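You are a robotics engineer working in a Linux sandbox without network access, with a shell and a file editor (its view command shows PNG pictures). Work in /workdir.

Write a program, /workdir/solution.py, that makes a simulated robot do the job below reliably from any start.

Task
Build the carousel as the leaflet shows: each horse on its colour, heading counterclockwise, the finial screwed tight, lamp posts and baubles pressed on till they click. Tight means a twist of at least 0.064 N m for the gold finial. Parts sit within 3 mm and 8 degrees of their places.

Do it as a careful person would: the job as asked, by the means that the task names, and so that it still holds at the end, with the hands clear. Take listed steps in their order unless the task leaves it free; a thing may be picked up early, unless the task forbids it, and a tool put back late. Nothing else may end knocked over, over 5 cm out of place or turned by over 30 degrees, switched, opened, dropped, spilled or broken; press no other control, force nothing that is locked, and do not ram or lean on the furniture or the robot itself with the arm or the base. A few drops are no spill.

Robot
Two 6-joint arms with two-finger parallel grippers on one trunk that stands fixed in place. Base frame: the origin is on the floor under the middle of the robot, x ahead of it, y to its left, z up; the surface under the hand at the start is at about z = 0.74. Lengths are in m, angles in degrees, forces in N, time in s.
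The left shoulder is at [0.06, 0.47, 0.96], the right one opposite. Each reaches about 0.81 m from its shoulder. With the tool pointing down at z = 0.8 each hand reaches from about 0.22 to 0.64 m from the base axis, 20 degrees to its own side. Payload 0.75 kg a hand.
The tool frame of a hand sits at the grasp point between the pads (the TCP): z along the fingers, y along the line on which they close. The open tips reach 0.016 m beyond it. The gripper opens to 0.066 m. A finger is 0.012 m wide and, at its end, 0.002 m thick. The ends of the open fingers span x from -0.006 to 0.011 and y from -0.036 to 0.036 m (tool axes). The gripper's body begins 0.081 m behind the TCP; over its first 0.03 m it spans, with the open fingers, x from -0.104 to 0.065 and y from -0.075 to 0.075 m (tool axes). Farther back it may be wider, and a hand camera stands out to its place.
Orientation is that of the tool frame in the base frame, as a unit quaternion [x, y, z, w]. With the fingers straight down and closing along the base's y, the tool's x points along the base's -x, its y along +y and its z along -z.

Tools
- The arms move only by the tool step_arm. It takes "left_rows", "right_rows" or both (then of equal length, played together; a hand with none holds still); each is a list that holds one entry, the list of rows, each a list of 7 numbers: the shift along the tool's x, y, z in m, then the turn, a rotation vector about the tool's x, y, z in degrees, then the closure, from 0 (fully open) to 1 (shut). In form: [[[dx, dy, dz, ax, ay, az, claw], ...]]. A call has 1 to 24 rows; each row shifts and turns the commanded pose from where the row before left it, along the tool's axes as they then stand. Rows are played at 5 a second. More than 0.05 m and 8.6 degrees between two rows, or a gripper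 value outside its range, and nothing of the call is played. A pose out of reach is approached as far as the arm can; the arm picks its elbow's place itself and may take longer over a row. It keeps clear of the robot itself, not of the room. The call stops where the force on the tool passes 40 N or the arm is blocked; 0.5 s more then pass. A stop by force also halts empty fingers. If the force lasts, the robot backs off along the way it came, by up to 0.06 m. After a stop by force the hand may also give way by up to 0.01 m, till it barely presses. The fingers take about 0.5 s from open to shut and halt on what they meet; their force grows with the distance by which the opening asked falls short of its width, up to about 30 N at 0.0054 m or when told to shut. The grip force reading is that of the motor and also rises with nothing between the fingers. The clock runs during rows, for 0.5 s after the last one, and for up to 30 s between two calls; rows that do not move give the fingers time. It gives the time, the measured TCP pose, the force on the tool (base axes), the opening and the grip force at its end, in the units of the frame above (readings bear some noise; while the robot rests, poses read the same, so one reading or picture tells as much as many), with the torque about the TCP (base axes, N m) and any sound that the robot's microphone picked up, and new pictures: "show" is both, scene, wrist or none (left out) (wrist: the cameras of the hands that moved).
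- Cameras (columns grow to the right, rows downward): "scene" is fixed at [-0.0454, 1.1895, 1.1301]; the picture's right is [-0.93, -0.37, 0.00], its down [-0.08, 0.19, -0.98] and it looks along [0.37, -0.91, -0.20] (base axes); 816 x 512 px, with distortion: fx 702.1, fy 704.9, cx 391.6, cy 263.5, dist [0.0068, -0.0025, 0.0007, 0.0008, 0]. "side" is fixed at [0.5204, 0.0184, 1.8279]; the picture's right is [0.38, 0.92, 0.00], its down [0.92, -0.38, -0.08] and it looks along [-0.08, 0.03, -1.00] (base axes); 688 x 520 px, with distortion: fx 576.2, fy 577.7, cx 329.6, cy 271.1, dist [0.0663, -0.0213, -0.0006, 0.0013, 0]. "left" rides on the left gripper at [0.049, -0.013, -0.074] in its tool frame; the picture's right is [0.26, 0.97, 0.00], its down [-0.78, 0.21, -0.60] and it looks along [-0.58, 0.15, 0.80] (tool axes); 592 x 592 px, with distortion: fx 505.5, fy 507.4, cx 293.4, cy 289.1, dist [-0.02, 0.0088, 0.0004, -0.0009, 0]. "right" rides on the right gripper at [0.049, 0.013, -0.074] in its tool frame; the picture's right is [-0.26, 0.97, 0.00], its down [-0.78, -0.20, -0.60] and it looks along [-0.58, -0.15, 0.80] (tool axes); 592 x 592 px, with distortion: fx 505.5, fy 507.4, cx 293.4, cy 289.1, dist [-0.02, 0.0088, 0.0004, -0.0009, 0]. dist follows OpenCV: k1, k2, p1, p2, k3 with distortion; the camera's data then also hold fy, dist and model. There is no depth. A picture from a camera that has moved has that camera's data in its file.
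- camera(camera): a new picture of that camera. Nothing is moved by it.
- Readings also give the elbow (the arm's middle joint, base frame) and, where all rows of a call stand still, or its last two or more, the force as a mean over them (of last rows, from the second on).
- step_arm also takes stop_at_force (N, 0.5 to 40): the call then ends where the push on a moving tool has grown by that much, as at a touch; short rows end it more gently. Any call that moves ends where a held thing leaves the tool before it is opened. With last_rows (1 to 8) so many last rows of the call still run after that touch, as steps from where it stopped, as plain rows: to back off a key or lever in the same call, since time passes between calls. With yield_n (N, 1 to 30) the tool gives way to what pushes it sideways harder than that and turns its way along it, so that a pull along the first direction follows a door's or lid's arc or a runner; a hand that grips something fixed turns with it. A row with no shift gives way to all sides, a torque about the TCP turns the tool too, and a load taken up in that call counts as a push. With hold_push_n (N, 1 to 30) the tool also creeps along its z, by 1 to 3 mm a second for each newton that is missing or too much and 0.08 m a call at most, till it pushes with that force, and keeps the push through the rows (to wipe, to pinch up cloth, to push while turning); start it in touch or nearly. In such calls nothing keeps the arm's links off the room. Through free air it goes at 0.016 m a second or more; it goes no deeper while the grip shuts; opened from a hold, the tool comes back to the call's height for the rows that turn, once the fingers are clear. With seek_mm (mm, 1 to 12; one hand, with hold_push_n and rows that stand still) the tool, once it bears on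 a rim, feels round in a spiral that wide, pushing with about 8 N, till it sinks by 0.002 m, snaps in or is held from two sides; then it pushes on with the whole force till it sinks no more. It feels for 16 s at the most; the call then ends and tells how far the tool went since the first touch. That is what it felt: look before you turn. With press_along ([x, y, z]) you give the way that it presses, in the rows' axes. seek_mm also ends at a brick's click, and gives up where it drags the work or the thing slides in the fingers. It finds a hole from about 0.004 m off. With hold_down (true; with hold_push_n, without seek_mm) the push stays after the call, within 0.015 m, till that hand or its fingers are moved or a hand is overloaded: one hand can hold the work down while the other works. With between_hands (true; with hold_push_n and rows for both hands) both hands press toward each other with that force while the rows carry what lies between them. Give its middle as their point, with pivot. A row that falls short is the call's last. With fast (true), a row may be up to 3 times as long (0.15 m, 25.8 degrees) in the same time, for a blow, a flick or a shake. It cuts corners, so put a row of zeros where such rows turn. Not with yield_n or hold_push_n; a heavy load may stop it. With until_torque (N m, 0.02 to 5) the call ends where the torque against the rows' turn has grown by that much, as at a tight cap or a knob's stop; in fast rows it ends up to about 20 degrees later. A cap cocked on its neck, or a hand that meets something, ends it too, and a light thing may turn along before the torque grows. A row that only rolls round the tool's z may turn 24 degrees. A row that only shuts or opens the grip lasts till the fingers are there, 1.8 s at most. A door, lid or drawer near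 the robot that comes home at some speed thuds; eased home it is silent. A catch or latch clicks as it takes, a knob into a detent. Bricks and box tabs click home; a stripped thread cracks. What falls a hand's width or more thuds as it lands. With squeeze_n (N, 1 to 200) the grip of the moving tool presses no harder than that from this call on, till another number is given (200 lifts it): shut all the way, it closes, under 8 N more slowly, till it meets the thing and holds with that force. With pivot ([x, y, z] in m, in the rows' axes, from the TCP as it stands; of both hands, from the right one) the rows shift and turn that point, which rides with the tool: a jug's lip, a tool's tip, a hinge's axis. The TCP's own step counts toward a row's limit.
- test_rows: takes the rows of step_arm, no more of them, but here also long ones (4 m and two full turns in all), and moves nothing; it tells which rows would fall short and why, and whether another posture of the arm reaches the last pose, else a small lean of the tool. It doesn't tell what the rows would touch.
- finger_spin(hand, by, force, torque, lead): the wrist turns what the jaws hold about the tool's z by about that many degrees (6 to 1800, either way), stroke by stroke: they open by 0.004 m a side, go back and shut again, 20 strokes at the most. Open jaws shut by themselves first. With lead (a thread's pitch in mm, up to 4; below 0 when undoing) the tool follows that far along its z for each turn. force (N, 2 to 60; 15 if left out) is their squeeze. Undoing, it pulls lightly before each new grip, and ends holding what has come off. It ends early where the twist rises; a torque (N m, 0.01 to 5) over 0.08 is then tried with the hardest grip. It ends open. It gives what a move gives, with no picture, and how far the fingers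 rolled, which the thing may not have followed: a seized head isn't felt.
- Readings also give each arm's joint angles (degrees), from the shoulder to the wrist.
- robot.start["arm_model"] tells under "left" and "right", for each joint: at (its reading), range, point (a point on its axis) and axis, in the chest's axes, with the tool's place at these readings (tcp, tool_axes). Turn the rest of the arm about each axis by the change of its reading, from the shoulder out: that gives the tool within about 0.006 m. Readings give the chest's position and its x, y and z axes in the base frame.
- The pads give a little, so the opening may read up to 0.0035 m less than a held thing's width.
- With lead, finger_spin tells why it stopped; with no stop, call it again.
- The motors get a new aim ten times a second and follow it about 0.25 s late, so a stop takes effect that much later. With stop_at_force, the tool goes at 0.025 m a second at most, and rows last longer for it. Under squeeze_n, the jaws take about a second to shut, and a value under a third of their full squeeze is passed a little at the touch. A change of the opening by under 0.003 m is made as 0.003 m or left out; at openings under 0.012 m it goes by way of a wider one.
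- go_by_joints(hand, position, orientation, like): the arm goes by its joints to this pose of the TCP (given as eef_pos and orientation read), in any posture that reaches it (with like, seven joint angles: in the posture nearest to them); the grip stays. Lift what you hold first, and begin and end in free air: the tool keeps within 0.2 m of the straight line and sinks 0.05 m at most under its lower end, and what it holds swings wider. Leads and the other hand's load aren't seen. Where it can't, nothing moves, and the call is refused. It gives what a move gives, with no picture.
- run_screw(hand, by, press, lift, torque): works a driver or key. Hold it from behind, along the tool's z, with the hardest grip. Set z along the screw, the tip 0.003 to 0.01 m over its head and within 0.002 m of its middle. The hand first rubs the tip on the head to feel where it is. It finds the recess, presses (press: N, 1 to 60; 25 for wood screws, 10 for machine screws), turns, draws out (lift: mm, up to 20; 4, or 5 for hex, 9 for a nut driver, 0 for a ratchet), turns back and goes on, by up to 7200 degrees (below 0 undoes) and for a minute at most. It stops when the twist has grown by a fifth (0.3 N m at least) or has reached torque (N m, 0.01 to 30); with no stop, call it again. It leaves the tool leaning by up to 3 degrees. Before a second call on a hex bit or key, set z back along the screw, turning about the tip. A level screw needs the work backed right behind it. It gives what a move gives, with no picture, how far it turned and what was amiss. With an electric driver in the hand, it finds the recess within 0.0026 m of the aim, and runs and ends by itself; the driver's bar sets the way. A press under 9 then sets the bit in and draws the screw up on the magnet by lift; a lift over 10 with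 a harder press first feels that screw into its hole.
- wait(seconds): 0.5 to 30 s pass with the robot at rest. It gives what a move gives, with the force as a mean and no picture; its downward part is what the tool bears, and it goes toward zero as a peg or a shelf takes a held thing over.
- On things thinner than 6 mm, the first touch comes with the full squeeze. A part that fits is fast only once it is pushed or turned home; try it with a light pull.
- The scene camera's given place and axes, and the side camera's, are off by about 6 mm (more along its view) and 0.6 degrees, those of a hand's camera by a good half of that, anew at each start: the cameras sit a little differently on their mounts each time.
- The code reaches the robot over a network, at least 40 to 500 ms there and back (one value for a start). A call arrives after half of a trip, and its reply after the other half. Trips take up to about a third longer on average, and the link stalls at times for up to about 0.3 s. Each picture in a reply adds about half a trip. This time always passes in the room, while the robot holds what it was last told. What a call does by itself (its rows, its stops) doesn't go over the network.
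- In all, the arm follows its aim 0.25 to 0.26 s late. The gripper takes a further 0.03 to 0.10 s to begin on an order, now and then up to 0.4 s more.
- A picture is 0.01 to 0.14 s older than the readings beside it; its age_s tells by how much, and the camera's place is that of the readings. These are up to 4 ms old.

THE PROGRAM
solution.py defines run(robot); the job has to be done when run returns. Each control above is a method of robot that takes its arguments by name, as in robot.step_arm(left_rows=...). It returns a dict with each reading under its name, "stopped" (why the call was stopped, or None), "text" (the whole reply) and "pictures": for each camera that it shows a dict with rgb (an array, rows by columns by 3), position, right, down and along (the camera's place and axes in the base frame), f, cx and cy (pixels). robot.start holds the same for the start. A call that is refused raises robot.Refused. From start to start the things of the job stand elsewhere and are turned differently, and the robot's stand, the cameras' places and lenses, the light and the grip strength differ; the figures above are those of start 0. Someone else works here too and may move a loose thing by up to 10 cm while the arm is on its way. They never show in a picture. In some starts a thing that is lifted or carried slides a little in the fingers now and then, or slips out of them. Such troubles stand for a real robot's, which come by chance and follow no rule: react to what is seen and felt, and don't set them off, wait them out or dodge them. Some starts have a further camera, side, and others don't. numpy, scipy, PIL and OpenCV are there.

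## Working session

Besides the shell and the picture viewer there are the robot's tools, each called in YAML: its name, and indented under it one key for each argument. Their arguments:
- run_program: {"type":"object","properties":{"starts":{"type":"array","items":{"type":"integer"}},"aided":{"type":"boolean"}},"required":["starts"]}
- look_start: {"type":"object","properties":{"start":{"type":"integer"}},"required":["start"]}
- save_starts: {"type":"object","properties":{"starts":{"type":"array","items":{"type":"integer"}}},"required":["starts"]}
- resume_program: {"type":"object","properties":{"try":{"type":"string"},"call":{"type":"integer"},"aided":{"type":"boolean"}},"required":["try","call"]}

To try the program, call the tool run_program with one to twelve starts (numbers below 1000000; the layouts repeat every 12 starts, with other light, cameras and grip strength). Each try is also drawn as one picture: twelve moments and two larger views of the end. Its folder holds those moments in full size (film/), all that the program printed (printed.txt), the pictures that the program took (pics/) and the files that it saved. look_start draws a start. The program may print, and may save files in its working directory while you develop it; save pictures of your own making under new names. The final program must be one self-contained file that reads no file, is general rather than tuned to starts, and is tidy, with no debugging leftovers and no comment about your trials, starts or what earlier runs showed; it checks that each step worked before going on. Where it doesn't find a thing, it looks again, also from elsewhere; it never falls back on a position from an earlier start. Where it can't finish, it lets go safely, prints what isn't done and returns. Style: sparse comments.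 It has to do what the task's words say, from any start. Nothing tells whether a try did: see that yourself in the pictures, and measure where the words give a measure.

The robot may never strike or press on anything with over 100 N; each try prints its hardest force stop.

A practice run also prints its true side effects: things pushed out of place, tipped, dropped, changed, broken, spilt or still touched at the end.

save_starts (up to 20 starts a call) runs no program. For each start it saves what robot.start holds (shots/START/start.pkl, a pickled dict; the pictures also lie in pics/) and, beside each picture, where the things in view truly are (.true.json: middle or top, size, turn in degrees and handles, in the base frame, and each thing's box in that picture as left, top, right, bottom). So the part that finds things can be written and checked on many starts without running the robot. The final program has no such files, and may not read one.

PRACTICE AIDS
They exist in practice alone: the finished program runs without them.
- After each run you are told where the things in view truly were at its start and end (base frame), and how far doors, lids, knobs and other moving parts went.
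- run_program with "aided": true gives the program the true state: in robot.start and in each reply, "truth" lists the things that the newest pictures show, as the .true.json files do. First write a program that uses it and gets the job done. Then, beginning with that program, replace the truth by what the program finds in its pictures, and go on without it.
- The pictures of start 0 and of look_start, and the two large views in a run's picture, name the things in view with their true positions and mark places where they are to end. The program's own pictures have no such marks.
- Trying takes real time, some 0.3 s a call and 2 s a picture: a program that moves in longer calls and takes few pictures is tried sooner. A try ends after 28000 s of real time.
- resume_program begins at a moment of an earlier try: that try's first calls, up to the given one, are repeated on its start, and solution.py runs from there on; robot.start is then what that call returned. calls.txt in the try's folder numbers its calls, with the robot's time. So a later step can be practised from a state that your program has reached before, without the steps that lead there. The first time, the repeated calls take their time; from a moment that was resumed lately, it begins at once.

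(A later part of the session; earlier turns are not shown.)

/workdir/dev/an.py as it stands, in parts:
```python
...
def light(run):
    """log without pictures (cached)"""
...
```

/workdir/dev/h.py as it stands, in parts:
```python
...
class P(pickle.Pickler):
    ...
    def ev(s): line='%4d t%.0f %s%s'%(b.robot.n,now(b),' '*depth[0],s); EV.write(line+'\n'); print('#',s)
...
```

```bash
cd /workdir; cat src/70_bench.py src/66_raking.py src/60_deck.py
```

```text
# ---------------------------------------------------------------- the bench as the robot knows it

WORK_AREA = (np.abs(SEARCH_AREA[..., :2] - (-0.06, 0)) < (0.27, 0.56)).all(2)
ON_DECK = norm(SEARCH_AREA[..., :2], axis=2) < DECK_RADIUS
SWEEPS = ([(0.13, 0.02), (0.1, 0.17), (0.1, 0.34), (-0.04, 0.42), (-0.19, 0.36), (-0.03, 0.22), (-0.19, 0.15), (-0.17, -0.02)],
          [(0.12, 0.09), (0.12, 0.26), (0.04, 0.46), (-0.13, 0.48), (-0.25, 0.3), (-0.11, 0.28), (-0.1, 0.1), (-0.26, 0.05)])
DECK_IN_PLACE = DECK, np.eye(4)
RESTING_SPREAD = 6, 6, 1.5, 2, 2, 15
BERTH = shift(*combos((-3, 3), (-3, 3)) * MM)


class Part:
    """One of the things to be fitted; its pose is the last one known."""

    def __init__(self, kind):
        self.kind, self.shape, self.pose, self.state, self.moves = kind, kind.shape, None, MISSING, 0

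    @property
    def middle(self):
        return apply(self.pose, [self.shape.middle])[0]


class Bench:
    """Both arms, the parts and the fixed things around them."""

    def __init__(self, robot):
        self.robot = robot
        self.arms = [Arm(robot, side) for side in ("left", "right")]
        self.parts = [Part(kind) for kind in SEARCH_ORDER for _ in range(4 if kind in (POST, BAUBLE) else 1)]
        self.clutter = np.zeros_like(WORK_AREA)
        self.scenery = np.float32(np.maximum(0.06, TABLE_Z + 1.9 * (FLOOR_PLAN[..., 0] - 0.15)))

    def those(self, state, *kinds):
        return [part for part in self.parts if part.state == state and (not kinds or part.kind in kinds)]

    def things(self, *without):
        """The (shape, pose) pairs of the deck and of the parts that lie about or are fitted."""
        return [DECK_IN_PLACE] + [(p.shape, p.pose) for p in self.those(LOOSE) + self.those(FITTED) if p not in without]

    def around(self, point):
        return [part for part in self.those(LOOSE) if norm(part.middle - point) < part.shape.radius + 5 * MM]

    def terrain(self, *without):
        """The height map without these parts. Standing horses tip at a touch and get a wider berth."""
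        berths = [(horse.shape, offset @ horse.pose) for horse in self.those(LOOSE, *HORSES) + self.those(FITTED, *HORSES)
                  if horse not in without and horse.pose[2, 2] > 0.9 for offset in BERTH]
        return Terrain(self.scenery, self.things(*without) + berths)

    def other(self, arm):
        return self.arms[arm is self.arms[0]]

    def nearer(self, point):
        return min(self.arms, key=lambda arm: norm(arm.base[:2, 3] - point[:2]))

    def surroundings(self, arm):
        other = self.other(arm)
        return Terrain(self.scenery, self.things(), limbs(other) + burden(other))

    def move(self, arm, q):
        """Takes an arm to a posture, round the parts and the other arm."""
        travel(arm, q, self.surroundings(arm))

    def move_to_best(self, arm, postures, costs):
        """Takes an arm to the cheapest of these postures that it can get to; gives its index."""
        for _ in range(min(len(postures), 4)):
            index = costs.argmin()
            try:
                self.move(arm, postures[index])
                return index
            except NoWay:
                costs = costs + 9 * bell((postures - postures[index]) * JOINT_WEIGHTS, 15 * DEG)
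        raise NoWay(f"the {arm.side} camera cannot be brought there")

    def park(self, arm):
        """Takes an arm out of the way, and first the other one if that shuts it in."""
        if np.abs(arm.q - PARKED).max() > 6 * DEG:
            try:
                self.move(arm, PARKED)
            except NoWay:
                self.move(self.other(arm), PARKED)
                self.move(arm, PARKED)

    def open_wide(self, arm):
        """Opens an empty hand, where there is room for that."""
        if arm.claw and not arm.part:
            if not self.terrain().clears(arm.tool()[None], FULL_OPENING, 3 * MM)[0]:
                self.park(arm)
            arm.rest(2, FULL_OPENING)

    def look_at(self, arm, target, distance, sight=DOWN, margin=0.03):
        """Takes a picture of a point, from as near to this line of sight as the arm can."""
        self.park(self.other(arm))
        self.open_wide(arm)
        q, sights, cost = viewpoints(arm, target, distance * np.array([0.85, 1, 1.15]), self.terrain(), margin)
        cost += 6 * (cast(target - 5 * MM * DOWN, -sights, self.things(*self.around(target)))[0] < distance)
        self.move_to_best(arm, q, cost + 8 * norm(sights - sight, axis=1) ** 2 + 0.2 * norm(q - arm.q, axis=1))
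        view = arm.look()
        view.screens += burden(arm)
        return view

    def look_round(self, arm, shots):
        """Pictures for those of the shots (arguments of look_at) that the arm gets to."""
        views = []
        for shot in shots:
            with suppress(NoWay):
                views.append(self.look_at(arm, *shot))
        if not views:
            raise NoWay(f"the {arm.side} camera cannot be brought there")
        return views

    def find_deck(self, arm):
        for target in ((0, 0, 0), (0, 0.15, 0), (0, -0.15, 0), (-0.12, 0, 0), (-0.12, 0.25, 0), (-0.12, -0.25, 0)):
            view = self.look_at(arm, np.array(target), 0.34, margin=0.07)
            guess = spot_deck(view, 0.3, np.arange(0, 360, 10) * DEG)
            sighting = guess is not None and sight_deck(view, guess)
            if sighting:
                arm.stand = inv(guess) @ arm.stand
                arm.calibrate(view.q, *sighting)
                return view
        raise Trouble("the carousel's deck is not to be seen")

    def calibrate(self, arm, count=10):
        """Looks at the deck from postures that differ as much as they can; gives the views."""
        views = [self.find_deck(arm)]
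        terrain, visited = self.terrain(), [arm.q]
        while len(views) < count:
            if len(visited) > 2 * count:
                raise Trouble("the deck is not seen well enough")
            margin = 0.06 if len(views) < 4 else 0.025
            q, sights, cost = viewpoints(arm, np.zeros(3), (0.17, 0.22, 0.28, 0.34), terrain, margin)
            novelty = norm((q[:, None] - visited) * (3, 2, 1.5, 1, 1, 0.8), axis=2).min(1)
            cost = 0.3 * cost + 0.12 * norm(q - arm.q, axis=1) + 9 * (sights[:, 2] > -0.55) - novelty
            visited.append(q[self.move_to_best(arm, q, cost)])
            view = arm.look()
            guess = spot_deck(view, 0.07, np.arange(-8, 9, 4) * DEG)
            sighting = guess is not None and sight_deck(view, guess)
            if sighting:
                arm.calibrate(view.q, *sighting)
                views.append(view)
        for view in views:
            arm.locate(view)
        return views

    def sweep(self, arm, spots):
        """Pictures of this arm's half of the bench."""
        return self.look_round(arm, [(np.array([x, -arm.signs[0] * y, TRAY_Z]), 0.3) for x, y in spots])

    def bareness(self, views):
        for view in views:
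            view.cover([DECK_IN_PLACE])
        return poll(SEARCH_AREA, views, [WOOD, GREY])

    def platform(self):
        """A height map of what the arms stand on."""
        left, right = (arm.base[:3, 3] for arm in self.arms)
        ahead = (FLOOR_PLAN - left[:2]) @ unit(np.cross(left - right, -DOWN))[:2]
        beside = np.minimum(norm(FLOOR_PLAN - left[:2], axis=2), norm(FLOOR_PLAN - right[:2], axis=2))
        return np.select([beside < 0.125, ahead < 0.13], [left[2], left[2] - 0.11], TABLE_Z)

    def map_scenery(self, views):
        """Whatever wide thing hides the table, and is neither deck nor canopy, counts as a steep mound."""
        known = norm(SEARCH_AREA[..., :2], axis=2) < 0.105
        for canopy in self.those(LOOSE, CANOPY):
            known |= norm(SEARCH_AREA[..., :2] - canopy.pose[:2, 3], axis=2) < 0.09
        clutter = cv2.morphologyEx(np.uint8((self.bareness(views) < 0.4) & ~known), cv2.MORPH_OPEN, disc_mask(7))
        clutter |= np.maximum.accumulate(clutter * (SEARCH_AREA[..., 0] > TRAY_HIGH[0]))
        self.clutter = cv2.dilate(clutter, disc_mask(1)) > 0
        wide = cv2.resize(np.uint8(self.clutter), FLOOR_PLAN.shape[1::-1], interpolation=cv2.INTER_NEAREST)
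        mound = 0.01 * wide + 2.2 * CELL * cv2.distanceTransform(wide, cv2.DIST_L2, 3)
        mound = np.minimum(mound, np.where(FLOOR_PLAN[..., 0] > TRAY_HIGH[0], 0.35, 0.11))
        self.scenery = np.float32(np.max([ground(FLOOR_PLAN), TABLE_Z + mound, self.platform()], 0))
        stamp(self.scenery, TRAY, np.eye(4))

    def seek(self, views, kinds=SEARCH_ORDER):
        """Looks in these views for the missing parts, first off the deck and then on it."""
        bare = self.bareness(views)
        busy = (cv2.dilate(np.uint8(bare < 0.5), disc_mask(2)) > 0) & ~self.clutter
        for on_deck, kind in itertools.product((False, True), kinds):
            missing, things = self.those(MISSING, kind), self.things()
            if missing:
                area = ON_DECK if on_deck else WORK_AREA & (bare < 0.3 if kind is CANOPY else busy)
                for view in views:
                    view.cover(things[on_deck:])
                for part, pose in zip(missing, search(kind, views, things, len(missing), area, on_deck)):
                    part.pose, part.state = pose, LOOSE

    def sight(self, part, views, least=0.4):
        """Sets a part's pose right by close views."""
        kind, things = part.kind, self.things(part)
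        for view in views:
            view.cover(not_behind(things, view.pose[:3, 3], apply(part.pose, part.shape.points[:80])))
        near = climb(part.shape, part.pose[None], views)[0][0]
        fits = [refine(kind, start, views, things, anchored(kind, start, RESTING_SPREAD), (12, 7, 4, 3, 2))
                for start in (part.pose, near, *look_alikes(kind, near))]
        pose, quality = best_fit([(fits[0][0], fits[0][1] + 0.04), *fits])
        if quality < least:
            part.state = MISSING
            raise Trouble(f"the {kind.name} is not where it was")
        part.pose = right_way_round(kind, facing(kind.period * (kind not in COLUMNS), part.pose, pose), views)
        part.state = LOOSE

    def review(self, views):
        """Counts those loose parts as missing whose places these views show without them."""
        for part in self.those(LOOSE):
            near = [view for view in views if view.holds(view.project(apply(part.pose, part.shape.points[:20]))).all()]
            for view in near:
                view.cover(self.things(part))
            near = [view for view in near if view.shows(view.project(apply(part.pose, part.shape.points[:40]))).mean() > 0.7]
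            if near and likeness(part.shape, climb(part.shape, part.pose[None], near[:3])[0][:1], near[:3])[0] < 0.15:
                part.state = MISSING

    def survey(self):
        """Calibrates the arms and finds the parts and the things around them."""
        views = []
        for arm in self.arms:
            views += self.calibrate(arm) + self.sweep(arm, SWEEPS[0])
        self.map_bench(views)
        if self.those(MISSING):
            self.map_bench(views + [view for arm in self.arms for view in self.sweep(arm, SWEEPS[1])])

    def map_bench(self, views):
        self.seek(views, [CANOPY])
        self.map_scenery(views)
        self.seek(views)

    def find(self):
        """Looks for the missing parts: about where they were, then all over the bench."""
        views = []
        for part in self.those(MISSING):
            if part.state == MISSING and part.pose is not None:
                spot = np.r_[part.middle[:2], ground(part.middle)]
                near = self.look_round(self.nearer(spot), [(spot, 0.25, unit(DOWN + (x, y, 0)))
                                                           for x, y in ((-0.2, 0), (0.3, 0.6), (0.3, -0.6))])
                self.review(near)
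                with suppress(Trouble):
                    self.sight(part, near, 0.6)
                self.seek(near)
                views += near
        for spots in SWEEPS:
            if self.those(MISSING):
                views += [view for arm in self.arms for view in self.sweep(arm, spots)]
                self.review(views)
                self.seek(views)

# ---------------------------------------------------------------- pushing parts out of corners

PUSH_LENGTHS = np.array([12, 22, 34]) * MM
PUSH_GRID = combos(range(-84, 85, 4), range(-240, 241, 4)).T * MM
RAKE_GAP, RAKE_LIFT, RUN_UP, ROLL_ON = np.array([4, 3, 22, 7]) * MM
RAKE_HALVES = np.array([8, 5]) * MM
RAKE_CORNERS = np.c_[combos((-8, 8), (-5, 5), [0]), combos((-2, 2), (-2, 2), [15]), combos((-22, 22), (-6, 6), [30])].T * MM


class Raking:
    """Plans the pushes that bring a part to where a hand gets at it, from every spot near it.

    A bauble goes where it is pushed; the other parts roll square to their axis or slide along it."""

    def __init__(self, part, arms, terrain):
        self.part, self.terrain = part, terrain
        points = apply(part.pose, part.shape.points[:150])
        self.body = points - np.r_[part.middle[:2], points[:, 2].min()]
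        spots = part.middle[:2] + PUSH_GRID[np.argsort(norm(PUSH_GRID, axis=1))]
        spots = np.c_[spots, ground(spots)]
        free = self.free(np.float32(spots[:, None]) + np.float32(self.body * (1, 1, 0.75) + (0, 0, 2.5 * MM)), 0)[1]
        self.spots = spots[np.r_[True, free[1:] & (spots[1:, 2] < 0)]]
        self.axle = part.kind is not BAUBLE and abs(part.pose[2, 2]) < 0.8
        self.headings = np.arctan2(*part.pose[1::-1, 2]) * self.axle + np.arange(0, 360, 90 if self.axle else 15) * DEG
        self.ahead = turn(Z, self.headings)[:, None, :3, 0]
        self.backs = RAKE_GAP - (self.body @ self.ahead[:, 0].T).min(0)
        distance = np.min([norm(self.spots[:, :2] - arm.base[:2, 3], axis=1) for arm in arms], 0)
        ends, tolls = self.outcomes((np.maximum(distance - 0.72, 0) / 0.02) ** 2)
        blocked = np.where(self.roomy(), 0, np.inf)
        self.worth = 10 * distance + 25 * ~self.easy(arms)
        for _ in range(16):
            self.costs = tolls + self.worth[ends].mean(0)
            self.worth = np.minimum(self.worth, (self.costs + blocked).min((1, 2)))

    def free(self, points, margin):
        """For each set of points, whether it is free from above, and whether it is free at least under the wind-up key."""
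        above = self.terrain.height(points, margin) < points[..., 2]
        by_key = (points[..., 2] < KEY_SPOT[2]) & (norm(points[..., :2] - KEY_SPOT[:2], axis=-1) < 17 * MM)
        return above.all(-1), (above | by_key & (norm(points[..., :2], axis=-1) > DECK_RADIUS + margin)).all(-1)

    def outcomes(self, remoteness):
        """For each stray, spot, heading and length of a push the spot where it ends, and what the push costs."""
        spots, tree = self.spots[:, None, None], cKDTree(self.spots[:, :2])
        strays = np.array([-1, 0, 1])[:, None, None, None]
        ways = turn(Z, self.headings[:, None] + strays * (6 if self.axle else 13) * DEG)[..., :2, 0]
        aims = spots[..., :2] + ways * (PUSH_LENGTHS + ROLL_ON * (strays == 0))[..., None]
        rubs, ends = tree.query(aims)
        rubs += tree.query((spots[..., :2] + aims[1]) / 2)[0]
        perched = (ground(spots[:, 0] + self.body[self.body[:, 2] < 1.5 * MM]) != self.spots[:, 2:]).mean(1)
        tolls = np.maximum(rubs - 5.6 * MM, 0) / (2 * MM) + (4 * perched + remoteness)[ends]
        tolls += 12 * (ground(aims) < spots[..., 2]) + 30 * (self.spots[ends, 2] > spots[..., 2])
        return ends, 1 + tolls.mean(0)

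    def rakes(self, heading, quarter, aside):
        """Poses of the rake behind a part at the origin, and whether it would meet the part from there."""
        broad = quarter % 2
        poses = turn(Z, self.headings[heading]) @ shift(-self.backs[heading] - RAKE_HALVES[broad], aside * MM, RAKE_LIFT)
        meets = np.abs(aside) * MM < RAKE_HALVES[1 - broad] - 2.5 * MM + 15 * MM * self.axle * (heading % 2)
        return poses @ turn(Z, quarter * 90 * DEG), meets

    def roomy(self):
        """For each spot, heading and length, whether there is room for the corners of the rake."""
        roomy = np.zeros((len(self.spots), len(self.headings), len(PUSH_LENGTHS)), bool)
        stations = np.r_[-RUN_UP, -RUN_UP / 2, 0, PUSH_LENGTHS + RAKE_GAP][:, None, None]
        for heading, quarter, aside in itertools.product(range(len(self.headings)), (0, 1), (-15, -5, 0, 5, 15)):
            pose, meets = self.rakes(heading, quarter, aside)
            if meets:
                path = np.float32(stations * self.ahead[heading] + apply(pose, RAKE_CORNERS))
                above, free = self.free(np.float32(self.spots[:, None, None]) + path, 4.5 * MM)
                entry = above[:, 2] | above[:, 0] & free[:, 1] & free[:, 2]
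                roomy[:, heading] |= entry[:, None] & np.logical_and.accumulate(free[:, 3:], 1)
        return roomy

    def easy(self, arms):
        """For each spot, whether a hand would get at the part there."""
        offsets = self.spots - self.spots[0]
        probes = offsets[(np.abs(wrap(offsets[:, :2], 12 * MM)) < MM).all(1)]
        good = np.zeros(len(probes), bool)
        turns = attitudes(self.headings[0] / DEG + np.arange(0, 360, 22.5), (20, 35, 47), (0, 180))
        for arm, (tools, opening, costs) in itertools.product(arms, odd_grips(self.part, turns, [10.5])):
            costs = costs + effort(arm, shift(*probes[~good].T)[:, None] @ tools, self.terrain, opening)
            good[~good] = costs.min(1) < 3.5
        return good[cKDTree(probes).query(offsets, 2)[1]].all(1)

    def pushes(self, rake):
        """The best next pushes with the foot of the shape `rake`: its first and last poses, the part's shift, the costs."""
        options = combos(range(len(self.headings)), range(len(PUSH_LENGTHS)), range(4), (0, 1), (-15, -5, -2, 0, 2, 5, 15))
        heading, length, quarter, run_up, aside = options.astype(int)
        poses, meets = self.rakes(heading, quarter, aside)
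        stations = np.linspace(-RUN_UP * run_up, PUSH_LENGTHS[length] + RAKE_GAP, 6, axis=1)
        paths = shift(*(self.spots[0] + stations[..., None] * self.ahead[heading]).T).swapaxes(0, 1) @ poses[:, None]
        costs = 4 * self.costs[0, heading, length] + 0.8 * (1 - quarter % 2) + 0.1 * np.abs(aside) + 0.5 * run_up
        costs[~meets] = np.inf
        outline = np.float32(np.r_[rake.vertices, rake.points[:150]])
        for margin, penalty in ((1.5 * MM, np.inf), (3 * MM, 8)):
            good = np.flatnonzero(np.isfinite(costs))
            above, free = self.free(apply(np.float32(paths[good]), outline), margin)
            costs[good[~(above[:, 0] & free.all(1))]] += penalty
        best = np.arange(0, len(costs), 14) + costs.reshape(-1, 14).argmin(1)
        best = best[np.argsort(costs[best])[:min(np.isfinite(costs[best]).sum(), 36)]]
        return paths[best][:, [0, -1]], self.ahead[heading[best], 0] * PUSH_LENGTHS[length[best], None], costs[best]

# ---------------------------------------------------------------- finding the deck

def deck_pattern(yaw, step):
    """Weights for the colours of the deck's top as seen from above, turned by yaw."""
    xy = np.moveaxis(np.mgrid[-26:27, -26:27], 0, -1).reshape(-1, 2) * step
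    eye = np.array([0, 0, 2.0])
    colour = cast(eye, unit(np.c_[xy, 0 * xy[:, 0]] - eye), [(DECK, turn(Z, yaw))])[1].reshape(53, 53)
    top = (colour >= 0) & (colour != HOLE)
    return {c: np.float32((colour == c) / (colour == c).sum() - (c != WOOD) * 2 * (top & (colour != c)) / top.sum())
            for c in (WOOD, PURPLE, TEAL, PINK)}


def spot_deck(view, span, yaws, step=3 * MM):
    """Where the deck's colours fit best, as a pose, or None."""
    half = round(span / step) + 26
    xy = np.moveaxis(np.mgrid[-half:half + 1, -half:half + 1], 0, -1) * step
    pixels = view.project(np.dstack([xy, 0 * xy[..., 0]]))
    maps = {c: np.float32(view.share(pixels, c) * view.holds(pixels)) for c in (WOOD, PURPLE, TEAL, PINK)}
    best, pose = 1.7, None
    for yaw in yaws:
        score = sum(cv2.matchTemplate(maps[c], weights, cv2.TM_CCORR) for c, weights in deck_pattern(yaw, step).items())
        if score.max() > best:
            i, j = np.unravel_index(score.argmax(), score.shape)
            best, pose = score.max(), shift(*xy[i + 26, j + 26]) @ turn(Z, yaw)
    return pose


def sight_deck(view, guess=None, others=()):
    """Measures the camera's pose against the deck and adds it to the arm's calibration."""
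    start = np.eye(4) if guess is None else guess
    stiffness = np.diag(np.repeat([1 / 0.02, 1 / (4 * DEG)], 3) ** 2)
    reaches = (4, 3, 2) if guess is None else (14, 10, 7, 5, 3, 2, 2)
    pose, met, count, firmness = fit_shape(DECK, start, [view], lambda p: (stiffness, gap(p, start)), others, reaches)
    if met < 0.55 or met * count < 40:
        return None
    camera = inv(pose) @ view.pose
    lever = np.eye(6)
    lever[:3, 3:] = -np.cross(camera[:3, 3] - DECK.middle, np.eye(3))
    return camera, lever.T @ (firmness - 0.9 * stiffness) @ lever
```

```bash
cd /workdir; cat src/20_shapes.py | sed -n 60,185p; cat dev/t77.py; cat dev/t112.py; cat dev/stub_full.py; cat dev/h.py
```

```text
class Shape:
    """A triangle mesh with its edges, an even sprinkle of surface points and the tips that it can rest on."""

    def __init__(self, faces, spacing=3.0):
        fans = [((c[0], c[k], c[k + 1]), colour) for c, colour in faces for k in range(1, len(c) - 1)]
        corners = np.array([f[0] for f in fans]) * MM
        across = np.cross(corners[:, 1] - corners[:, 0], corners[:, 2] - corners[:, 0])
        real = norm(across, axis=1) > 1e-10
        self.corners, self.normals = corners[real], unit(across[real])
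        self.colours = np.array([f[1] for f in fans])[real]
        users = {}
        for index, triangle in enumerate(np.round(self.corners, 6)):
            for k in range(3):
                users.setdefault(tuple(sorted((tuple(triangle[k - 1]), tuple(triangle[k])))), []).append(index)
        self.edges = np.array(list(users))
        self.sides = np.array([(u[0], u[-1]) for u in users.values()])
        a, b = self.sides.T
        self.creased = (self.normals[a] * self.normals[b]).sum(1) < 0.6
        self.marked = (a == b) | (self.colours[a] != self.colours[b])
        area = norm(across[real], axis=1) / 2
        rng = np.random.default_rng(0)
        count = int(6 * area.sum() / (spacing * MM) ** 2) + 300
        owner = rng.choice(len(area), count, p=area / area.sum())
        points = (rng.dirichlet(np.ones(3), count)[:, :, None] * self.corners[owner]).sum(1)
        keep = np.unique(np.floor(points / (spacing * MM)), axis=0, return_index=True)[1]
        keep = rng.permutation(keep)
        self.points, self.owner = points[keep], owner[keep]
        self.vertices = np.unique(np.round(self.corners.reshape(-1, 3), 6), axis=0)
        self.tips = self.vertices[ConvexHull(self.vertices).vertices]
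        self.middle = (self.vertices.min(0) + self.vertices.max(0)) / 2
        self.radius = norm(self.vertices - self.middle, axis=1).max()


def post_shape():
    return Shape(lathe([(0, 0), (2.2, 0, HOLE), (6.8, 0, GOLD), (6.8, 8), (2.3, 12), (2.3, 27), (6.5, 29, WHITE),
                        (6.5, 40), (6.8, 40.05, GOLD), (6.8, 41.5), (1, 45.7), (0, 46)]), 2)


def bauble_shape():
    return Shape(lathe([(0, 0), (2.2, 0, HOLE), (7, 0, PURPLE), (7, 9), (7.8, 11.3), (8.15, 14), (7.1, 18),
                        (4.7, 20.9), (0, 22.6)]), 2)


def finial_shape():
    return Shape(lathe([(0, 0), (11.9, 0, GOLD), (11.9, 12), (4, 16), (7.8, 20), (7.8, 24), (3.9, 29), (0.7, 35), (0, 35)]), 2)


def barrel_faces(colour):
    return lathe([(0, 10), (16.1, 10, colour), (17.05, 11), (17.05, 11.9), (17.2, 11.95, GOLD), (17.2, 15.05),
                  (17.05, 15.1, colour), (17.05, 44.9), (17.2, 44.95, GOLD), (17.2, 48.1), (17.05, 48.15, colour),
                  (17.05, 49.1), (16.1, 50.1), (0, 50.1)], 32)


def key_faces(colour):
    """The square tenon of a column, and the lower one's socket."""
    tenon = hull(np.c_[square(6.5), [0] * 4], np.c_[square(8), [1.5] * 4], PALE)[:5] + prism(square(8), 1.5, 10, PALE)[:4]
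    return tenon + (decal(square(8.4), 50.15, HOLE) if colour == TEAL else [])


def column_shape(colour):
    rod = lathe([(2.9, 50), (2.9, 103, GOLD), (2, 104), (0, 104)], 12) if colour == WHITE else []
    return Shape(barrel_faces(colour) + key_faces(colour) + rod, 2.5)


def horse_shape(colour):
    faces = prism(oblong(-8, 8, -4.9, 4.9), 0, 10.3, GOLD)
    faces += lathe([(1.95, 10.3), (1.95, 44, GOLD)], 10) + lathe([(1.95, 58), (1.95, 88, GOLD), (0, 88)], 10)
    faces += slab([(-15.3, 43.3), (12.4, 43.2), (13.3, 50), (5, 57.4), (-12.5, 57.2), (-17, 54)], -6, 6, colour)
    faces += slab([(4, 56), (13.3, 50), (17.6, 63), (16.7, 70.6), (14, 72), (9.6, 65.6)], -6, 6, colour)
    faces += slab([(16.6, 63), (23, 59.5), (25.4, 62), (18.7, 70.3), (15, 70)], -6, 6, colour)
    faces += slab(oblong(-6.5, 3.6, 50, 58), -6.5, 6.5, GOLD)
    faces += slab([(3.6, 58), (7, 58), (12, 71), (9.9, 71), (5.4, 65)], -2, 2, GOLD)
    frills = slab([(-24.9, 44.7), (-17.7, 52.4), (-16, 55.7), (-21, 56.3), (-24.8, 51.8)], -2, 2, GOLD)
    for y0, y1 in ((-6, -2.2), (2.2, 6)):
        frills += slab([(-19.8, 31), (-13.2, 37.3), (-9.4, 45), (-14.5, 46), (-22.4, 31.6)], y0, y1, colour)
        frills += slab([(8.2, 44), (15.3, 37.8), (19.7, 37.6), (12.7, 47)], y0, y1, colour)
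        frills += slab([(12.4, 30.8), (14.8, 30), (19.7, 37.6), (15.3, 37.8)], y0, y1, colour)
    shape = Shape(faces + frills, 2.5)
    shape.tips = Shape(faces).tips
    return shape


def canopy_shape():
    stripes = (PINK, WHITE) * 8
    faces = lathe([(0, 0), (72.5, 0, OTHER), (72.5, 6, *stripes), (75.1, 7.3, GOLD), (75, 8.9), (72.9, 9.4),
                   (15, 30, *stripes), (15, 46, WHITE), (3.35, 46), (0, 46, HOLE)], 48)
    for k in range(4):
        faces += placed(turn(Z, k * 90 * DEG) @ shift(54), lathe(
            [(7.9, 13), (7.9, 21.7, WHITE), (1.9, 21.7), (1.9, 26.5, GOLD), (0, 26.5)], 12))
    return Shape(faces, 3.5)


def deck_shape():
    faces = lathe([(79, -38), (77.5, -8, OTHER), (79, -8), (79, -5.8), (77.8, -5.8), (77.8, 0), (0, 0, WOOD)], 64)
    faces += decal(square(8.4), 0.05, HOLE)
    faces += prism(oblong(85, 94, -10, 10), -21.5, -18, OTHER) + prism(oblong(78, 85, -2, 2), -21.5, -18, OTHER)
    for k, colour in enumerate(PATCHES):
        faces += placed(turn(Z, k * 90 * DEG), decal([(60, -16), (60, 16), (48, 27), (36, 16), (36, -16)], 0.03, colour)
                        + decal(oblong(42.65, 53.35, -8.35, 8.35), 0.06, HOLE)
                        + placed(shift(47, 47), lathe([(1.9, 0), (1.9, 5.3, GOLD), (0, 5.3)], 12)))
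    return Shape(faces, 4)


def tray_shape():
    (x0, y0), (x1, y1) = TRAY_LOW / MM, TRAY_HIGH / MM
    faces = decal(oblong(x0, x1, y0, y1), -38, GREY) + prism(oblong(x0, x1, y0, y1), -50, -38, OTHER)[:4]
    for x in (5, -60):
        faces += decal(oblong(x - 8.4, x + 8.4, -303.4, -286.6), -37.95, HOLE)
        for y in (-140, -225):
            faces += decal(oblong(x - 5.35, x + 5.35, y - 8.35, y + 8.35), -37.95, HOLE)
    for x, y in TRAY_PEGS:
        faces += placed(shift(x, y, -38), lathe([(1.8, 0), (1.8, 4, OTHER), (0, 4)], 8))
    return Shape(faces, 30)


def finger_shape(side):
    """A finger in tool axes, shut; side is +1 or -1 for the one on that side of y."""
    sections = [(16, -3.5, 8.5, 0, 2), (-20, -13, 15, 4, 17), (-50, -25, 27, 7.5, 26), (-72, -20, 20, 8, 27)]
    rings = [np.c_[oblong(x0, x1, *sorted((side * y0, side * y1))), np.full(4, z)] for z, x0, x1, y0, y1 in sections]
    return Shape([face for high, low in zip(rings, rings[1:]) for face in hull(low, high, BLACK)], 4)


DECK, TRAY, BARREL = deck_shape(), tray_shape(), Shape(barrel_faces(OTHER))
FINGER, FINGER_MATE = finger_shape(1), finger_shape(-1)
"""t77 run : history of the fitted horses' truth"""
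from an import *
for run in sys.argv[1:]:
    L=light(run); b=builder(run); last={}
    for n,l in enumerate(L):
        r=l[2]
        if r and r.get('truth') and r.get('pictures'):
            for t in r['truth']:
                c=np.array(t['centre'])-b.O
                if 'horse' in t['name'] and norm(c[:2])<.06 and c[2]<.036:
                    k=(t['tilt']>2,)
                    if t['name'] in last and last[t['name']][0]!=k or t['name'] not in last and k[0]: print(run,n,t['name'],mm(c),t['tilt'],t['yaw'],'prev',last.get(t['name']))
                    last[t['name']]=k,n
from an import *
import glob
tot=0
for d in sorted(glob.glob('/workdir/runs/03[1237]_*')+glob.glob('/workdir/runs/02[78]_*')):
    if not __import__('os').path.exists(d+'/log.pkl'): continue
    run=d.split('/')[-1]; L=light(run); O=builder(run).O; held=None; out=[l for l in open(d+'/out.txt') if l.split() and l.split()[0].isdigit()]
    for l in open(d+'/ev.txt'):
        w=l.split()
        if len(w)<4: continue
        if w[2]=='grasp': held=w[3]; g=l.split(')')[1].strip()
        if w[2]=='put_down' and held[-1]=='H' and w[4]=='tilt0':
            n=int(w[0]); lg=[int(o.split()[0]) for o in out if 'let_go' in o and n<int(o.split()[0])<n+25]
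            if not lg: continue
            m=lg[0]; name=held[:-1]+' horse'; side=[k for k in L[m][1] if 'rows' in k][0][:-5]
            for k in range(m,len(L)):
                r=L[k][2]; T=[t for t in (r and r.get('pictures') and r.get('truth') or []) if t['name']==name]
                if T: break
            if not T: continue
            tot+=1
            p=[np.array(L[j][2][side+'_eef_pos']) for j in range(m-3,m+2)]
            if T[0]['tilt']>10 or tot%6==0: print('FELL' if T[0]['tilt']>10 else '    ',run[:3],run[9:],m,k-m,g,' '.join(mm(b-a) for a,b in zip(p,p[1:])),mm(np.array(T[0]['centre'])-O-np.array(eval(w[3]))*MM))
print(tot)
import sys,os
sys.path.insert(0,'/workdir/dev')
from h import *
def run(robot):
    go(robot,cap=20,wall=9000)
"""full dev runs with traces (out.txt: every call; ev.txt: events) and checkpoints ck_<time>.pkl"""
from x import *
import lib, traceback, resource, io
SHARED={f'k{i}':k for i,k in enumerate(SEARCH_ORDER)}; SHARED.update({f's{i}':k.shape for i,k in enumerate(SEARCH_ORDER)})
class Stop(BaseException): pass
class P(pickle.Pickler):
    def persistent_id(s,o):
        if isinstance(o,Log): return 'robot'
        if isinstance(o,(Kind,Shape)): return next((n for n,v in SHARED.items() if v is o),None)
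        if isinstance(o,dict) and 'time_s' in o: return 'reply'
def save_ck(b,tag):
    t=now(b)
    with open('ck_%06.1f.pkl'%t,'wb') as f: P(f).dump((b,RANDOM.bit_generator.state))
    return t
def load_ck(path,robot):
    class U(pickle.Unpickler):
        def persistent_load(s,n): return robot if n=='robot' else robot.start if n=='reply' else SHARED[n]
    b,st_=U(open(path,'rb')).load(); RANDOM.bit_generator.state=st_
    for a in b.arms: a.__dict__.setdefault('mishaps',[]); a.__dict__.setdefault('clicked',False); a.__dict__.setdefault("locked",False)
    for p in b.parts: p.__dict__.setdefault("moves",0)
    b.scenery=np.float32(np.maximum(b.scenery,b.platform())); return b
def now(b): return max(a.reply['time_s'] for a in b.arms)
def mm(p): return '(%s)'%','.join('%.1f'%v for v in np.ravel(p)/MM)
def short(k): return k.name.replace('lamp ','').replace(' column','').replace(' horse','H')
TRUE={}
NAME={k:n for n,k in KINDS.items()}
def tru(b,part,pose=None):
    """error of the believed pose against the latest truth"""
    pose=part.pose if pose is None else pose
    if pose is None or b.O is None: return ''
    c=apply(pose,[mid(NAME[part.kind])])[0]; T=[t for t in TRUE.get('last',[]) if t['name']==NAME[part.kind]]
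    if not T: return ' [no truth]'
    t=min(T,key=lambda t:norm(np.array(t['centre'])-b.O-c)); e=np.array(t['centre'])-b.O-c
    return ' [true-%s tilt%d yaw%d vs tilt%d yaw%d]'%(mm(e),t['tilt'],t['yaw'],np.arccos(np.clip(pose[2,2],-1,1))/DEG,np.arctan2(pose[1,0],pose[0,0])/DEG)
def instrument(b,cap,wall,until):
    EV=open('ev.txt','w',buffering=1); t0=time.time(); C=type(b); depth=[0]; b_troubles=[0]
    def ev(s): line='%4d t%.0f %s%s'%(b.robot.n,now(b),' '*depth[0],s); EV.write(line+'\n'); print('#',s)
    lib.ev=ev
    hook(b); note=Arm.note
    def n3(arm,reply):
        note(arm,reply)
        if reply.get('truth') and reply.get('pictures'): TRUE['last']=reply['truth']
        if reply.get('heard'): ev('HEARD %s'%reply['heard'])
        if 'out of reach' in reply['text']: ev('REACH %s %s'%(callers(),reply['text'].split('out of reach')[1][38:130].split('\n')[0]))
        if reply['stopped']: ev('STOPPED %s %s'%(callers(),reply['stopped']))
        if time.time()-t0>wall: raise Stop('wall time')
    Arm.note=n3
    def wrap_(name,before=None,after=None,cls=C):
        f=getattr(cls,name)
        def g(s,*a,**k):
            if before: ev(name+' '+before(s,*a,**k)); depth[0]+=1
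            try: r=f(s,*a,**k)
            finally: depth[0]-=bool(before)
            if after: ev(name+' -> '+after(r,s,*a,**k))
            return r
        setattr(cls,name,g)
    def stepping(s,kind,*a):
        if until is not None and s.done>=until: raise Stop('until')
        return '%d %s ck=%.1f cpu%.0f wall%.0f mem%d'%(s.done,short(kind),save_ck(s,'step'),time.process_time(),time.time()-t0,resource.getrusage(0).ru_maxrss/1024)
    def listing(s): return ' '.join('%s%s'%(short(p.kind),'?' if p.state==MISSING else '(%d,%d,t%d)'%(*p.middle[:2]/MM,np.arccos(np.clip(p.pose[2,2],-1,1))/DEG)) for p in s.parts if p.state in(LOOSE,MISSING))
    wrap_('step',stepping); wrap_('make_way',lambda s:'ck=%.1f'%save_ck(s,''))
    wrap_('map_bench',None,lambda r,s,v:'%d views cpu%.0f %s'%(len(v),time.process_time(),listing(s)))
    wrap_('find',lambda s:' '.join(short(p.kind) for p in s.those(MISSING)),None)
    wrap_('seek',None,lambda r,s,*a:'missing '+' '.join(short(p.kind) for p in s.those(MISSING)))
    wrap_('grasp',lambda s,arm,p,t,o:'%s %s %s %s op%.0f'%(short(p.kind),mm(p.middle),arm.side[0],desc(t),o/MM))
    wrap_('sight',None,lambda r,s,p,v,*a:mm(p.middle)+tru(s,p))
    wrap_('feel_hold',None,lambda r,s,arm:'op%.1f'%(arm.opening/MM)+tru(s,arm.part,arm.held()))
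    wrap_('line_up',None,lambda r,s,arm,seat:desc(arm.tool())+tru(s,arm.part,arm.held()))
    wrap_('peck',None,lambda r,s,arm,g,**k:'%s %s'%(r,mm((arm.held()-g)[:3,3])))
    wrap_('press',None,lambda r,s,arm,p,f,*a:'clicks+%d z-floor %.1f F%s xy%s'%(s.clicked(),(apply(arm.tool(),[p])[0,2]-f[2])/MM,np.round(arm.wrench[:3]),mm((apply(arm.tool(),[p])[0]-f)[:2])))
    wrap_('view_of',None,lambda r,s,p,seat:short(p.kind)+tru(s,p)*(p.kind is CANOPY))
    wrap_('true_up',lambda s,*a:'ck=%.1f'%save_ck(s,'')); wrap_('astride',lambda s,arm,t,o:arm.side+' '+desc(t))
    wrap_('sink',None,lambda r,s,arm,g:'%s %s'%(r,mm((arm.held()-g)[:3,3])))
    wrap_('inspect',None,lambda r,s,p,seat:'%s %s'%(mm(r[:3]),np.round(r[3:]/DEG,1))+tru(s,p))
    wrap_('wind',lambda s,arm,f,h,t:'%s n%d %s'%(arm.side,len(t),desc(t[0])),lambda r,s,arm,f,h,t:'z%.1f'%(f.pose[2,3]/MM))
    def stroke(r,s,arm,t):
        w=sys._getframe(2).f_locals; return 'left%.1f M%.2f free%.2f op%.1f'%(w['left']/MM,r,np.percentile(w['free'] or [0],70),arm.opening/MM)
    wrap_('resistance',None,stroke)
    wrap_('put_down',lambda s,arm,pose,*a:'%s tilt%d %s'%(mm(pose[:3,3]),np.arccos(np.clip(pose[2,2],-1,1))/DEG,a))
    for n in('rake','open_up','move_aside','thumb','examine'): wrap_(n,lambda s,p:short(p.kind)+mm(p.middle))
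    wrap_('set_aside',lambda s,arm:arm.side); wrap_('recover',lambda s:''); wrap_('withdraw',lambda s:'')
    wrap_('calibrate',None,lambda r,s,arm,*a:'%s n%d err%s'%(arm.side,len(r),np.round(arm.errors[:6]/DEG,1)))
    init=Trouble.__init__
    def ti(s,*a):
        init(s,*a); names=[f.name for f in traceback.extract_stack() if '/src/' in f.filename]
        ev('TROUBLE %s @ %s'%(a[0],' '.join(names[-6:])))
    Trouble.__init__=ti
    rec=C.recover
    def rec2(s):
        b_troubles[0]+=1
        if b_troubles[0]>cap: raise Stop('too many troubles')
        return rec(s)
    C.recover=rec2
    return ev
def origin(robot):
    import os
    return np.array([.525,Y0.get(int(os.getcwd().split('start')[-1])%12,0),.79])
def go(robot,cap=8,wall=7000,until=None,ck=None,job=None):
    out=sys.stdout; sys.stdout=open('out.txt','w',buffering=1); log=Log(robot)
    if ck:
        b=load_ck('/workdir/runs/'+ck,log); b.survey=lambda:None
    else: b=Builder(log); b.O=origin(robot)
    ev=instrument(b,cap,wall,until); res='ok'
    try:
        if job: job(b)
        elif ck:
            del b.survey
            if not b.done: b.persist(b.make_way)
            for step in STEPS[b.done:]: b.persist(b.step,*step); b.done+=1
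        else: b.build()
        if not job: b.withdraw()
    except (Stop,Trouble) as e: res='END %s'%e
    except Exception: res='EXC '+traceback.format_exc()[-700:]
    ev(res+' cpu%.0f'%time.process_time()); print('done',b.done,'t%.0f'%now(b),res[-200:],file=out)
```

```bash
cd /workdir/dev; cat ev.sh; ls ../runs | grep 037; grep -n "TROUBLE\|grasp tealH\|sight ->" ../runs/037_start144/ev.txt | tail -32 | cut -c1-170; python3 t112.py | cut -c1-200
```

```text
#!/bin/bash
# usage: ev.sh run [from] [to] [grep -v]
awk -v a=${2:-0} -v b=${3:-99999} '$1>=a && $1<=b' /workdir/runs/$1/ev.txt | sed 's/\[ */[/g; s/^ *//; s/  */ /g' | grep -v "zzzz${4:+\|$4}" | cut -c1-${W:-170}
037_start144
037_start145
037_start146
037_start147
037_start148
037_start149
037_start150
037_start151
037_start152
037_start153
037_start154
037_start155
213: 724 t1409  TROUBLE no hand gets at the teal horse @ build persist step set_in choose
220: 728 t1415     sight -> (-199.7,13.0,-5.2) [true-(-0.1,0.0,-0.8) tilt0 yaw0 vs tilt0 yaw0]
227: 743 t1443     sight -> (-200.3,14.2,-5.4) [true-(-0.5,-0.2,-0.6) tilt0 yaw1 vs tilt0 yaw0]
231: 756 t1468  grasp tealH (-128.8,-32.7,-40.2) l az 36 lean 52 roll -14 camunder op15
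232: 761 t1477   sight -> (-128.7,-32.6,-39.8) [true-(0.3,-0.5,-0.1) tilt83 yaw139 vs tilt83 yaw139]
233: 764 t1484   TROUBLE the left hand falls short @ persist step set_in fetch grasp confirm
237: 765 t1485  grasp tealH (-128.7,-32.6,-39.8) r az 36 lean 53 roll -15 camunder op15
238: 771 t1498   TROUBLE the teal horse is not where it was @ persist step set_in fetch grasp sight
241: 780 t1515  sight -> (-129.1,-31.9,-39.7) [true-(0.6,-0.2,0.6) tilt85 yaw138 vs tilt84 yaw138]
244: 780 t1515  grasp tealH (-129.1,-31.9,-39.7) r az 33 lean 52 roll -17 camunder op15
245: 784 t1525   sight -> (-128.7,-31.6,-39.7) [true-(0.1,-0.5,0.7) tilt85 yaw138 vs tilt84 yaw137]
246: 787 t1532   TROUBLE the right hand falls short @ persist step set_in fetch grasp confirm
253: 793 t1543     sight -> (-220.5,38.1,-6.1) [true-(-1.2,0.9,0.1) tilt0 yaw1 vs tilt0 yaw0]
260: 809 t1573     sight -> (-198.1,23.0,-5.4) [true-(-0.6,-0.0,-0.6) tilt1 yaw0 vs tilt0 yaw0]
264: 822 t1597  grasp tealH (-128.7,-31.6,-39.7) r az 21 lean 40 roll -20 camunder op15
265: 827 t1609   sight -> (-130.5,-30.9,-39.9) [true-(-0.2,-0.4,0.9) tilt85 yaw135 vs tilt84 yaw135]
266: 830 t1616   TROUBLE the right hand falls short @ persist step set_in fetch grasp confirm
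270: 831 t1617  grasp tealH (-130.5,-30.9,-39.9) r az 18 lean 40 roll 20 camover op15
271: 838 t1632   sight -> (-132.2,-31.2,-39.6) [true-(0.4,-1.1,-0.4) tilt85 yaw134 vs tilt85 yaw133]
272: 841 t1639   TROUBLE the right hand falls short @ persist step set_in fetch grasp confirm
276: 842 t1640  grasp tealH (-132.2,-31.2,-39.6) l az 16 lean 39 roll 20 camover op15
277: 850 t1656   sight -> (-132.7,-32.4,-40.5) [true-(-0.0,-0.0,1.2) tilt84 yaw134 vs tilt85 yaw133]
278: 853 t1663   TROUBLE the left hand falls short @ persist step set_in fetch grasp confirm
282: 854 t1664  grasp tealH (-132.7,-32.4,-40.5) l az 24 lean 54 roll -23 camunder op15
283: 862 t1679   sight -> (-132.8,-30.7,-39.9) [true-(-0.9,-1.6,-0.1) tilt85 yaw133 vs tilt84 yaw133]
284: 866 t1689   TROUBLE the left hand falls short @ persist step set_in fetch grasp confirm
288: 867 t1690  grasp tealH (-132.8,-30.7,-39.9) r az 27 lean 53 roll -19 camunder op15
289: 874 t1704   sight -> (-133.0,-31.3,-39.8) [true-(-0.8,-1.1,-0.1) tilt85 yaw133 vs tilt85 yaw133]
290: 877 t1711   TROUBLE the right hand falls short @ persist step set_in fetch grasp confirm
294: 878 t1712  grasp tealH (-133.0,-31.3,-39.8) r az 17 lean 39 roll 19 camover op15
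295: 885 t1727   sight -> (-135.2,-30.3,-40.5) [true-(-0.8,-0.3,0.2) tilt84 yaw131 vs tilt85 yaw130]
296: 888 t1734   TROUBLE the right hand falls short @ persist step set_in fetch grasp confirm
FELL 031 108 289 5 r az 127 lean 53 roll 0 camunder op15 (1.7,1.1,-4.8) (0.0,0.1,0.2) (-0.5,0.0,0.3) (0.2,0.5,37.6) (3.0,-27.5,6.0)
FELL 031 108 498 5 r az 149 lean 46 roll 0 camunder op15 (2.8,1.5,-4.7) (-0.2,0.2,0.2) (0.0,0.0,0.0) (-0.5,1.4,39.3) (-15.5,69.5,6.0)
     031 108 712 4 r az 22 lean 25 roll 0 camover op15 (1.6,-0.4,-4.5) (-0.1,0.1,0.1) (0.0,0.0,0.0) (-1.4,0.6,37.7) (4.5,2.5,44.0)
FELL 031 108 813 5 r az 124 lean 49 roll 0 camunder op15 (2.5,1.6,-1.7) (0.3,-0.1,0.2) (-0.2,0.2,0.2) (0.1,0.8,36.3) (-30.0,38.5,21.0)
     031 111 192 5 r az -156 lean 32 roll 0 camover op15 (2.8,-1.6,-4.8) (-0.2,0.7,0.2) (-0.3,-0.9,-0.6) (0.3,0.4,37.8) (5.0,1.5,44.0)
FELL 031 111 315 5 r az -75 lean 32 roll 0 camunder op15 (0.7,-0.5,-3.5) (-0.4,-0.3,0.2) (0.4,-0.1,0.1) (-0.8,0.0,36.6) (-17.0,19.5,21.0)
FELL 031 111 491 5 r az -7 lean 32 roll 0 camunder op15 (2.3,5.1,-0.2) (0.3,-0.5,0.2) (-0.6,-0.2,-0.4) (0.6,0.0,35.9) (-34.5,21.0,6.0)
     031 111 549 4 r az 82 lean 53 roll 0 camunder op15 (1.1,2.9,-4.7) (0.0,0.0,0.0) (0.0,0.0,0.1) (-0.4,1.4,37.1) (8.0,0.5,44.0)
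     031 113 490 4 l az -34 lean 33 roll 0 camover op15 (0.7,-1.1,-6.0) (-0.3,0.3,0.0) (-0.1,0.0,0.0) (0.2,0.1,35.5) (-4.5,-0.5,44.0)
     031 118 222 5 r az 75 lean 47 roll 0 camover op15 (-0.7,0.5,-8.0) (0.0,0.0,0.0) (0.0,0.0,0.0) (0.3,-0.2,35.2) (4.0,0.5,44.0)
     032 120 587 5 r az 14 lean 25 roll 0 camover op15 (2.4,0.3,-7.6) (0.0,0.0,0.1) (0.3,0.1,0.0) (-0.2,0.5,36.7) (5.0,3.5,44.0)
FELL 032 121 187 5 r az 0 lean 47 roll 0 camunder op15 (1.6,2.5,-5.0) (0.2,-0.4,0.3) (-0.7,0.8,-0.8) (0.1,0.7,35.9) (35.0,-25.5,6.0)
     032 124 341 4 r az 89 lean 15 roll 0 camover op15 (0.4,0.4,-5.9) (0.1,0.3,0.1) (0.4,-0.5,-0.3) (-0.2,0.0,36.8) (5.5,1.0,44.0)
FELL 032 128 160 5 l az -7 lean 25 roll 0 camover op15 (2.4,1.2,-5.1) (0.0,-0.1,-0.1) (1.0,-0.1,-0.2) (-0.3,-0.3,36.6) (-50.5,81.0,6.0)
     032 130 320 6 r az -7 lean 53 roll 0 camunder op15 (1.7,2.0,-7.9) (0.0,-0.2,0.1) (-0.3,-0.1,-0.9) (0.4,0.0,40.2) (6.5,0.5,44.0)
     033 133 187 5 r az 0 lean 47 roll 0 camunder op15 (-1.4,3.0,-4.6) (0.1,-0.3,0.1) (0.0,0.3,-0.1) (-0.6,0.1,37.1) (6.0,0.5,44.0)
     033 138 124 4 l az 10 lean 15 roll 0 camover op15 (0.6,-0.4,-7.4) (-0.2,0.3,0.2) (0.0,0.0,1.2) (0.2,0.4,35.0) (2.5,4.5,44.0)
     033 141 142 6 l az -135 lean 75 roll 0 camunder op15 (1.7,-0.6,-6.2) (0.0,0.0,0.0) (-0.4,0.2,-0.3) (0.0,-0.5,35.7) (-3.5,-0.5,44.0)
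FELL 033 142 331 5 r az 83 lean 54 roll 0 camover op15 (2.5,1.7,-5.5) (-0.1,0.0,0.0) (-0.1,0.4,0.3) (0.5,0.6,39.3) (-1.5,-25.5,15.0)
FELL 037 144 179 6 l az 7 lean 39 roll 0 camunder op15 (0.6,-1.9,-5.3) (0.1,0.0,0.0) (-0.3,0.2,-0.2) (0.8,1.2,37.1) (67.5,-11.5,10.0)
     037 144 677 4 l az 180 lean 0 roll 0 camover op15 (2.2,-0.7,-5.0) (0.4,0.2,0.1) (1.1,-1.6,0.4) (-0.8,1.5,36.5) (6.0,-1.0,44.0)
     037 144 805 4 l az -90 lean 53 roll 0 camunder op15 (-0.3,-1.2,-6.6) (-0.5,0.1,0.0) (0.3,-0.2,0.2) (2.9,0.0,39.1) (4.0,-0.5,44.0)
     037 148 371 5 r az 0 lean 14 roll 0 camover op15 (1.8,2.3,-5.9) (-0.1,0.0,0.1) (0.6,0.1,0.1) (-0.6,0.7,37.7) (6.5,2.0,44.0)
     037 150 190 5 l az 37 lean 40 roll 0 camover op15 (-1.0,0.0,-6.5) (0.0,0.1,0.0) (-0.2,0.0,-0.1) (-0.6,0.8,36.6) (-3.0,-4.0,44.0)
     037 154 180 4 r az 82 lean 53 roll 0 camover op15 (0.1,1.3,-5.1) (0.1,-0.1,0.0) (0.0,0.0,0.0) (-0.1,-0.4,37.4) (-2.0,3.5,44.0)
FELL 037 154 215 5 r az -15 lean 39 roll 0 camunder op15 (-1.1,3.2,-5.9) (0.2,0.0,0.1) (0.1,0.0,0.1) (0.9,-0.4,36.4) (-31.0,21.5,6.0)
113
```

```bash
cd /workdir/dev; cat > t113.py <<'E'
"""when do fitted horses start / stop leaning"""
from an import *
import glob,os
for d in sorted(glob.glob('/workdir/runs/0[23][1236-7]_*')):
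    if not os.path.exists(d+'/log.pkl') or not os.path.exists(d+'/ev.txt'): continue
    run=d.split('/')[-1]
    if run[:3] not in('026','027','031','032','033','037'): continue
    L=light(run); ev=[l.split() for l in open(d+'/ev.txt') if l.split() and l.split()[0].isdigit()]
    O=np.array([.525,Y0.get(int(run.split('start')[1])%12,0),.79]); last={}
    for n,l in enumerate(L):
        r=l[2]
        if r and r.get('truth') and r.get('pictures'):
            for t in r['truth']:
                c=np.array(t['centre'])-O
                if 'horse' in t['name'] and norm(c[:2])<.062 and c[2]<.036:
                    k=t['tilt']>2
                    if t['name'] in last and last[t['name']][0]!=k or t['name'] not in last and k:
                        m=last.get(t['name'],(0,n))[1]
                        st=[w for w in ev if w[2]=='step' and int(w[0])<=n][-1][3:5]
                        acts=[w[2] for w in ev if m<=int(w[0])<=n and w[2] in('press','thumb','wind','sink','astride','peck')]
                        print(run[:3],run[9:],m,n,t['name'][:6],'tilt',t['tilt'],'z%.0f'%(c[2]/MM),st,sorted(set(acts)))
                    last[t['name']]=k,n
E
python3 t113.py 2>&1 | cut -c1-150
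```

```text
031 108 743 743 purple tilt 6 z34 ['4', 'purpleH'] []
031 108 752 778 purple tilt 0 z34 ['4', 'purpleH'] ['peck', 'sink']
031 119 561 568 teal h tilt 6 z34 ['8', 'lower'] ['sink']
032 121 603 603 white  tilt 6 z34 ['5', 'whiteH'] []
032 121 612 637 white  tilt 0 z34 ['5', 'whiteH'] ['peck', 'sink']
032 129 941 957 teal h tilt 6 z34 ['11', 'finial'] []
033 132 496 496 purple tilt 6 z34 ['4', 'purpleH'] []
033 132 505 532 purple tilt 0 z34 ['4', 'purpleH'] ['peck', 'sink']
033 137 587 587 white  tilt 6 z34 ['5', 'whiteH'] []
033 137 596 626 white  tilt 0 z34 ['5', 'whiteH'] ['peck', 'sink']
033 139 538 546 white  tilt 6 z34 ['8', 'lower'] ['sink']
033 139 606 633 white  tilt 0 z34 ['10', 'whiteH'] ['peck', 'sink']
033 143 767 782 purple tilt 6 z34 ['11', 'finial'] []
037 146 516 516 pink h tilt 6 z34 ['7', 'pinkH'] []
037 146 524 551 pink h tilt 0 z34 ['7', 'pinkH'] ['peck', 'sink']
037 149 1319 1335 purple tilt 5 z34 ['15', 'bauble'] ['press', 'thumb']
037 149 1338 1356 pink h tilt 4 z34 ['15', 'bauble'] ['press', 'thumb']
037 149 1338 1356 purple tilt 0 z34 ['15', 'bauble'] ['press', 'thumb']
037 150 500 500 white  tilt 6 z34 ['5', 'whiteH'] []
037 150 510 533 white  tilt 0 z34 ['5', 'whiteH'] ['peck', 'sink']
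037 152 488 488 white  tilt 6 z34 ['5', 'whiteH'] []
037 152 497 524 white  tilt 0 z34 ['5', 'whiteH'] ['peck', 'sink']
```

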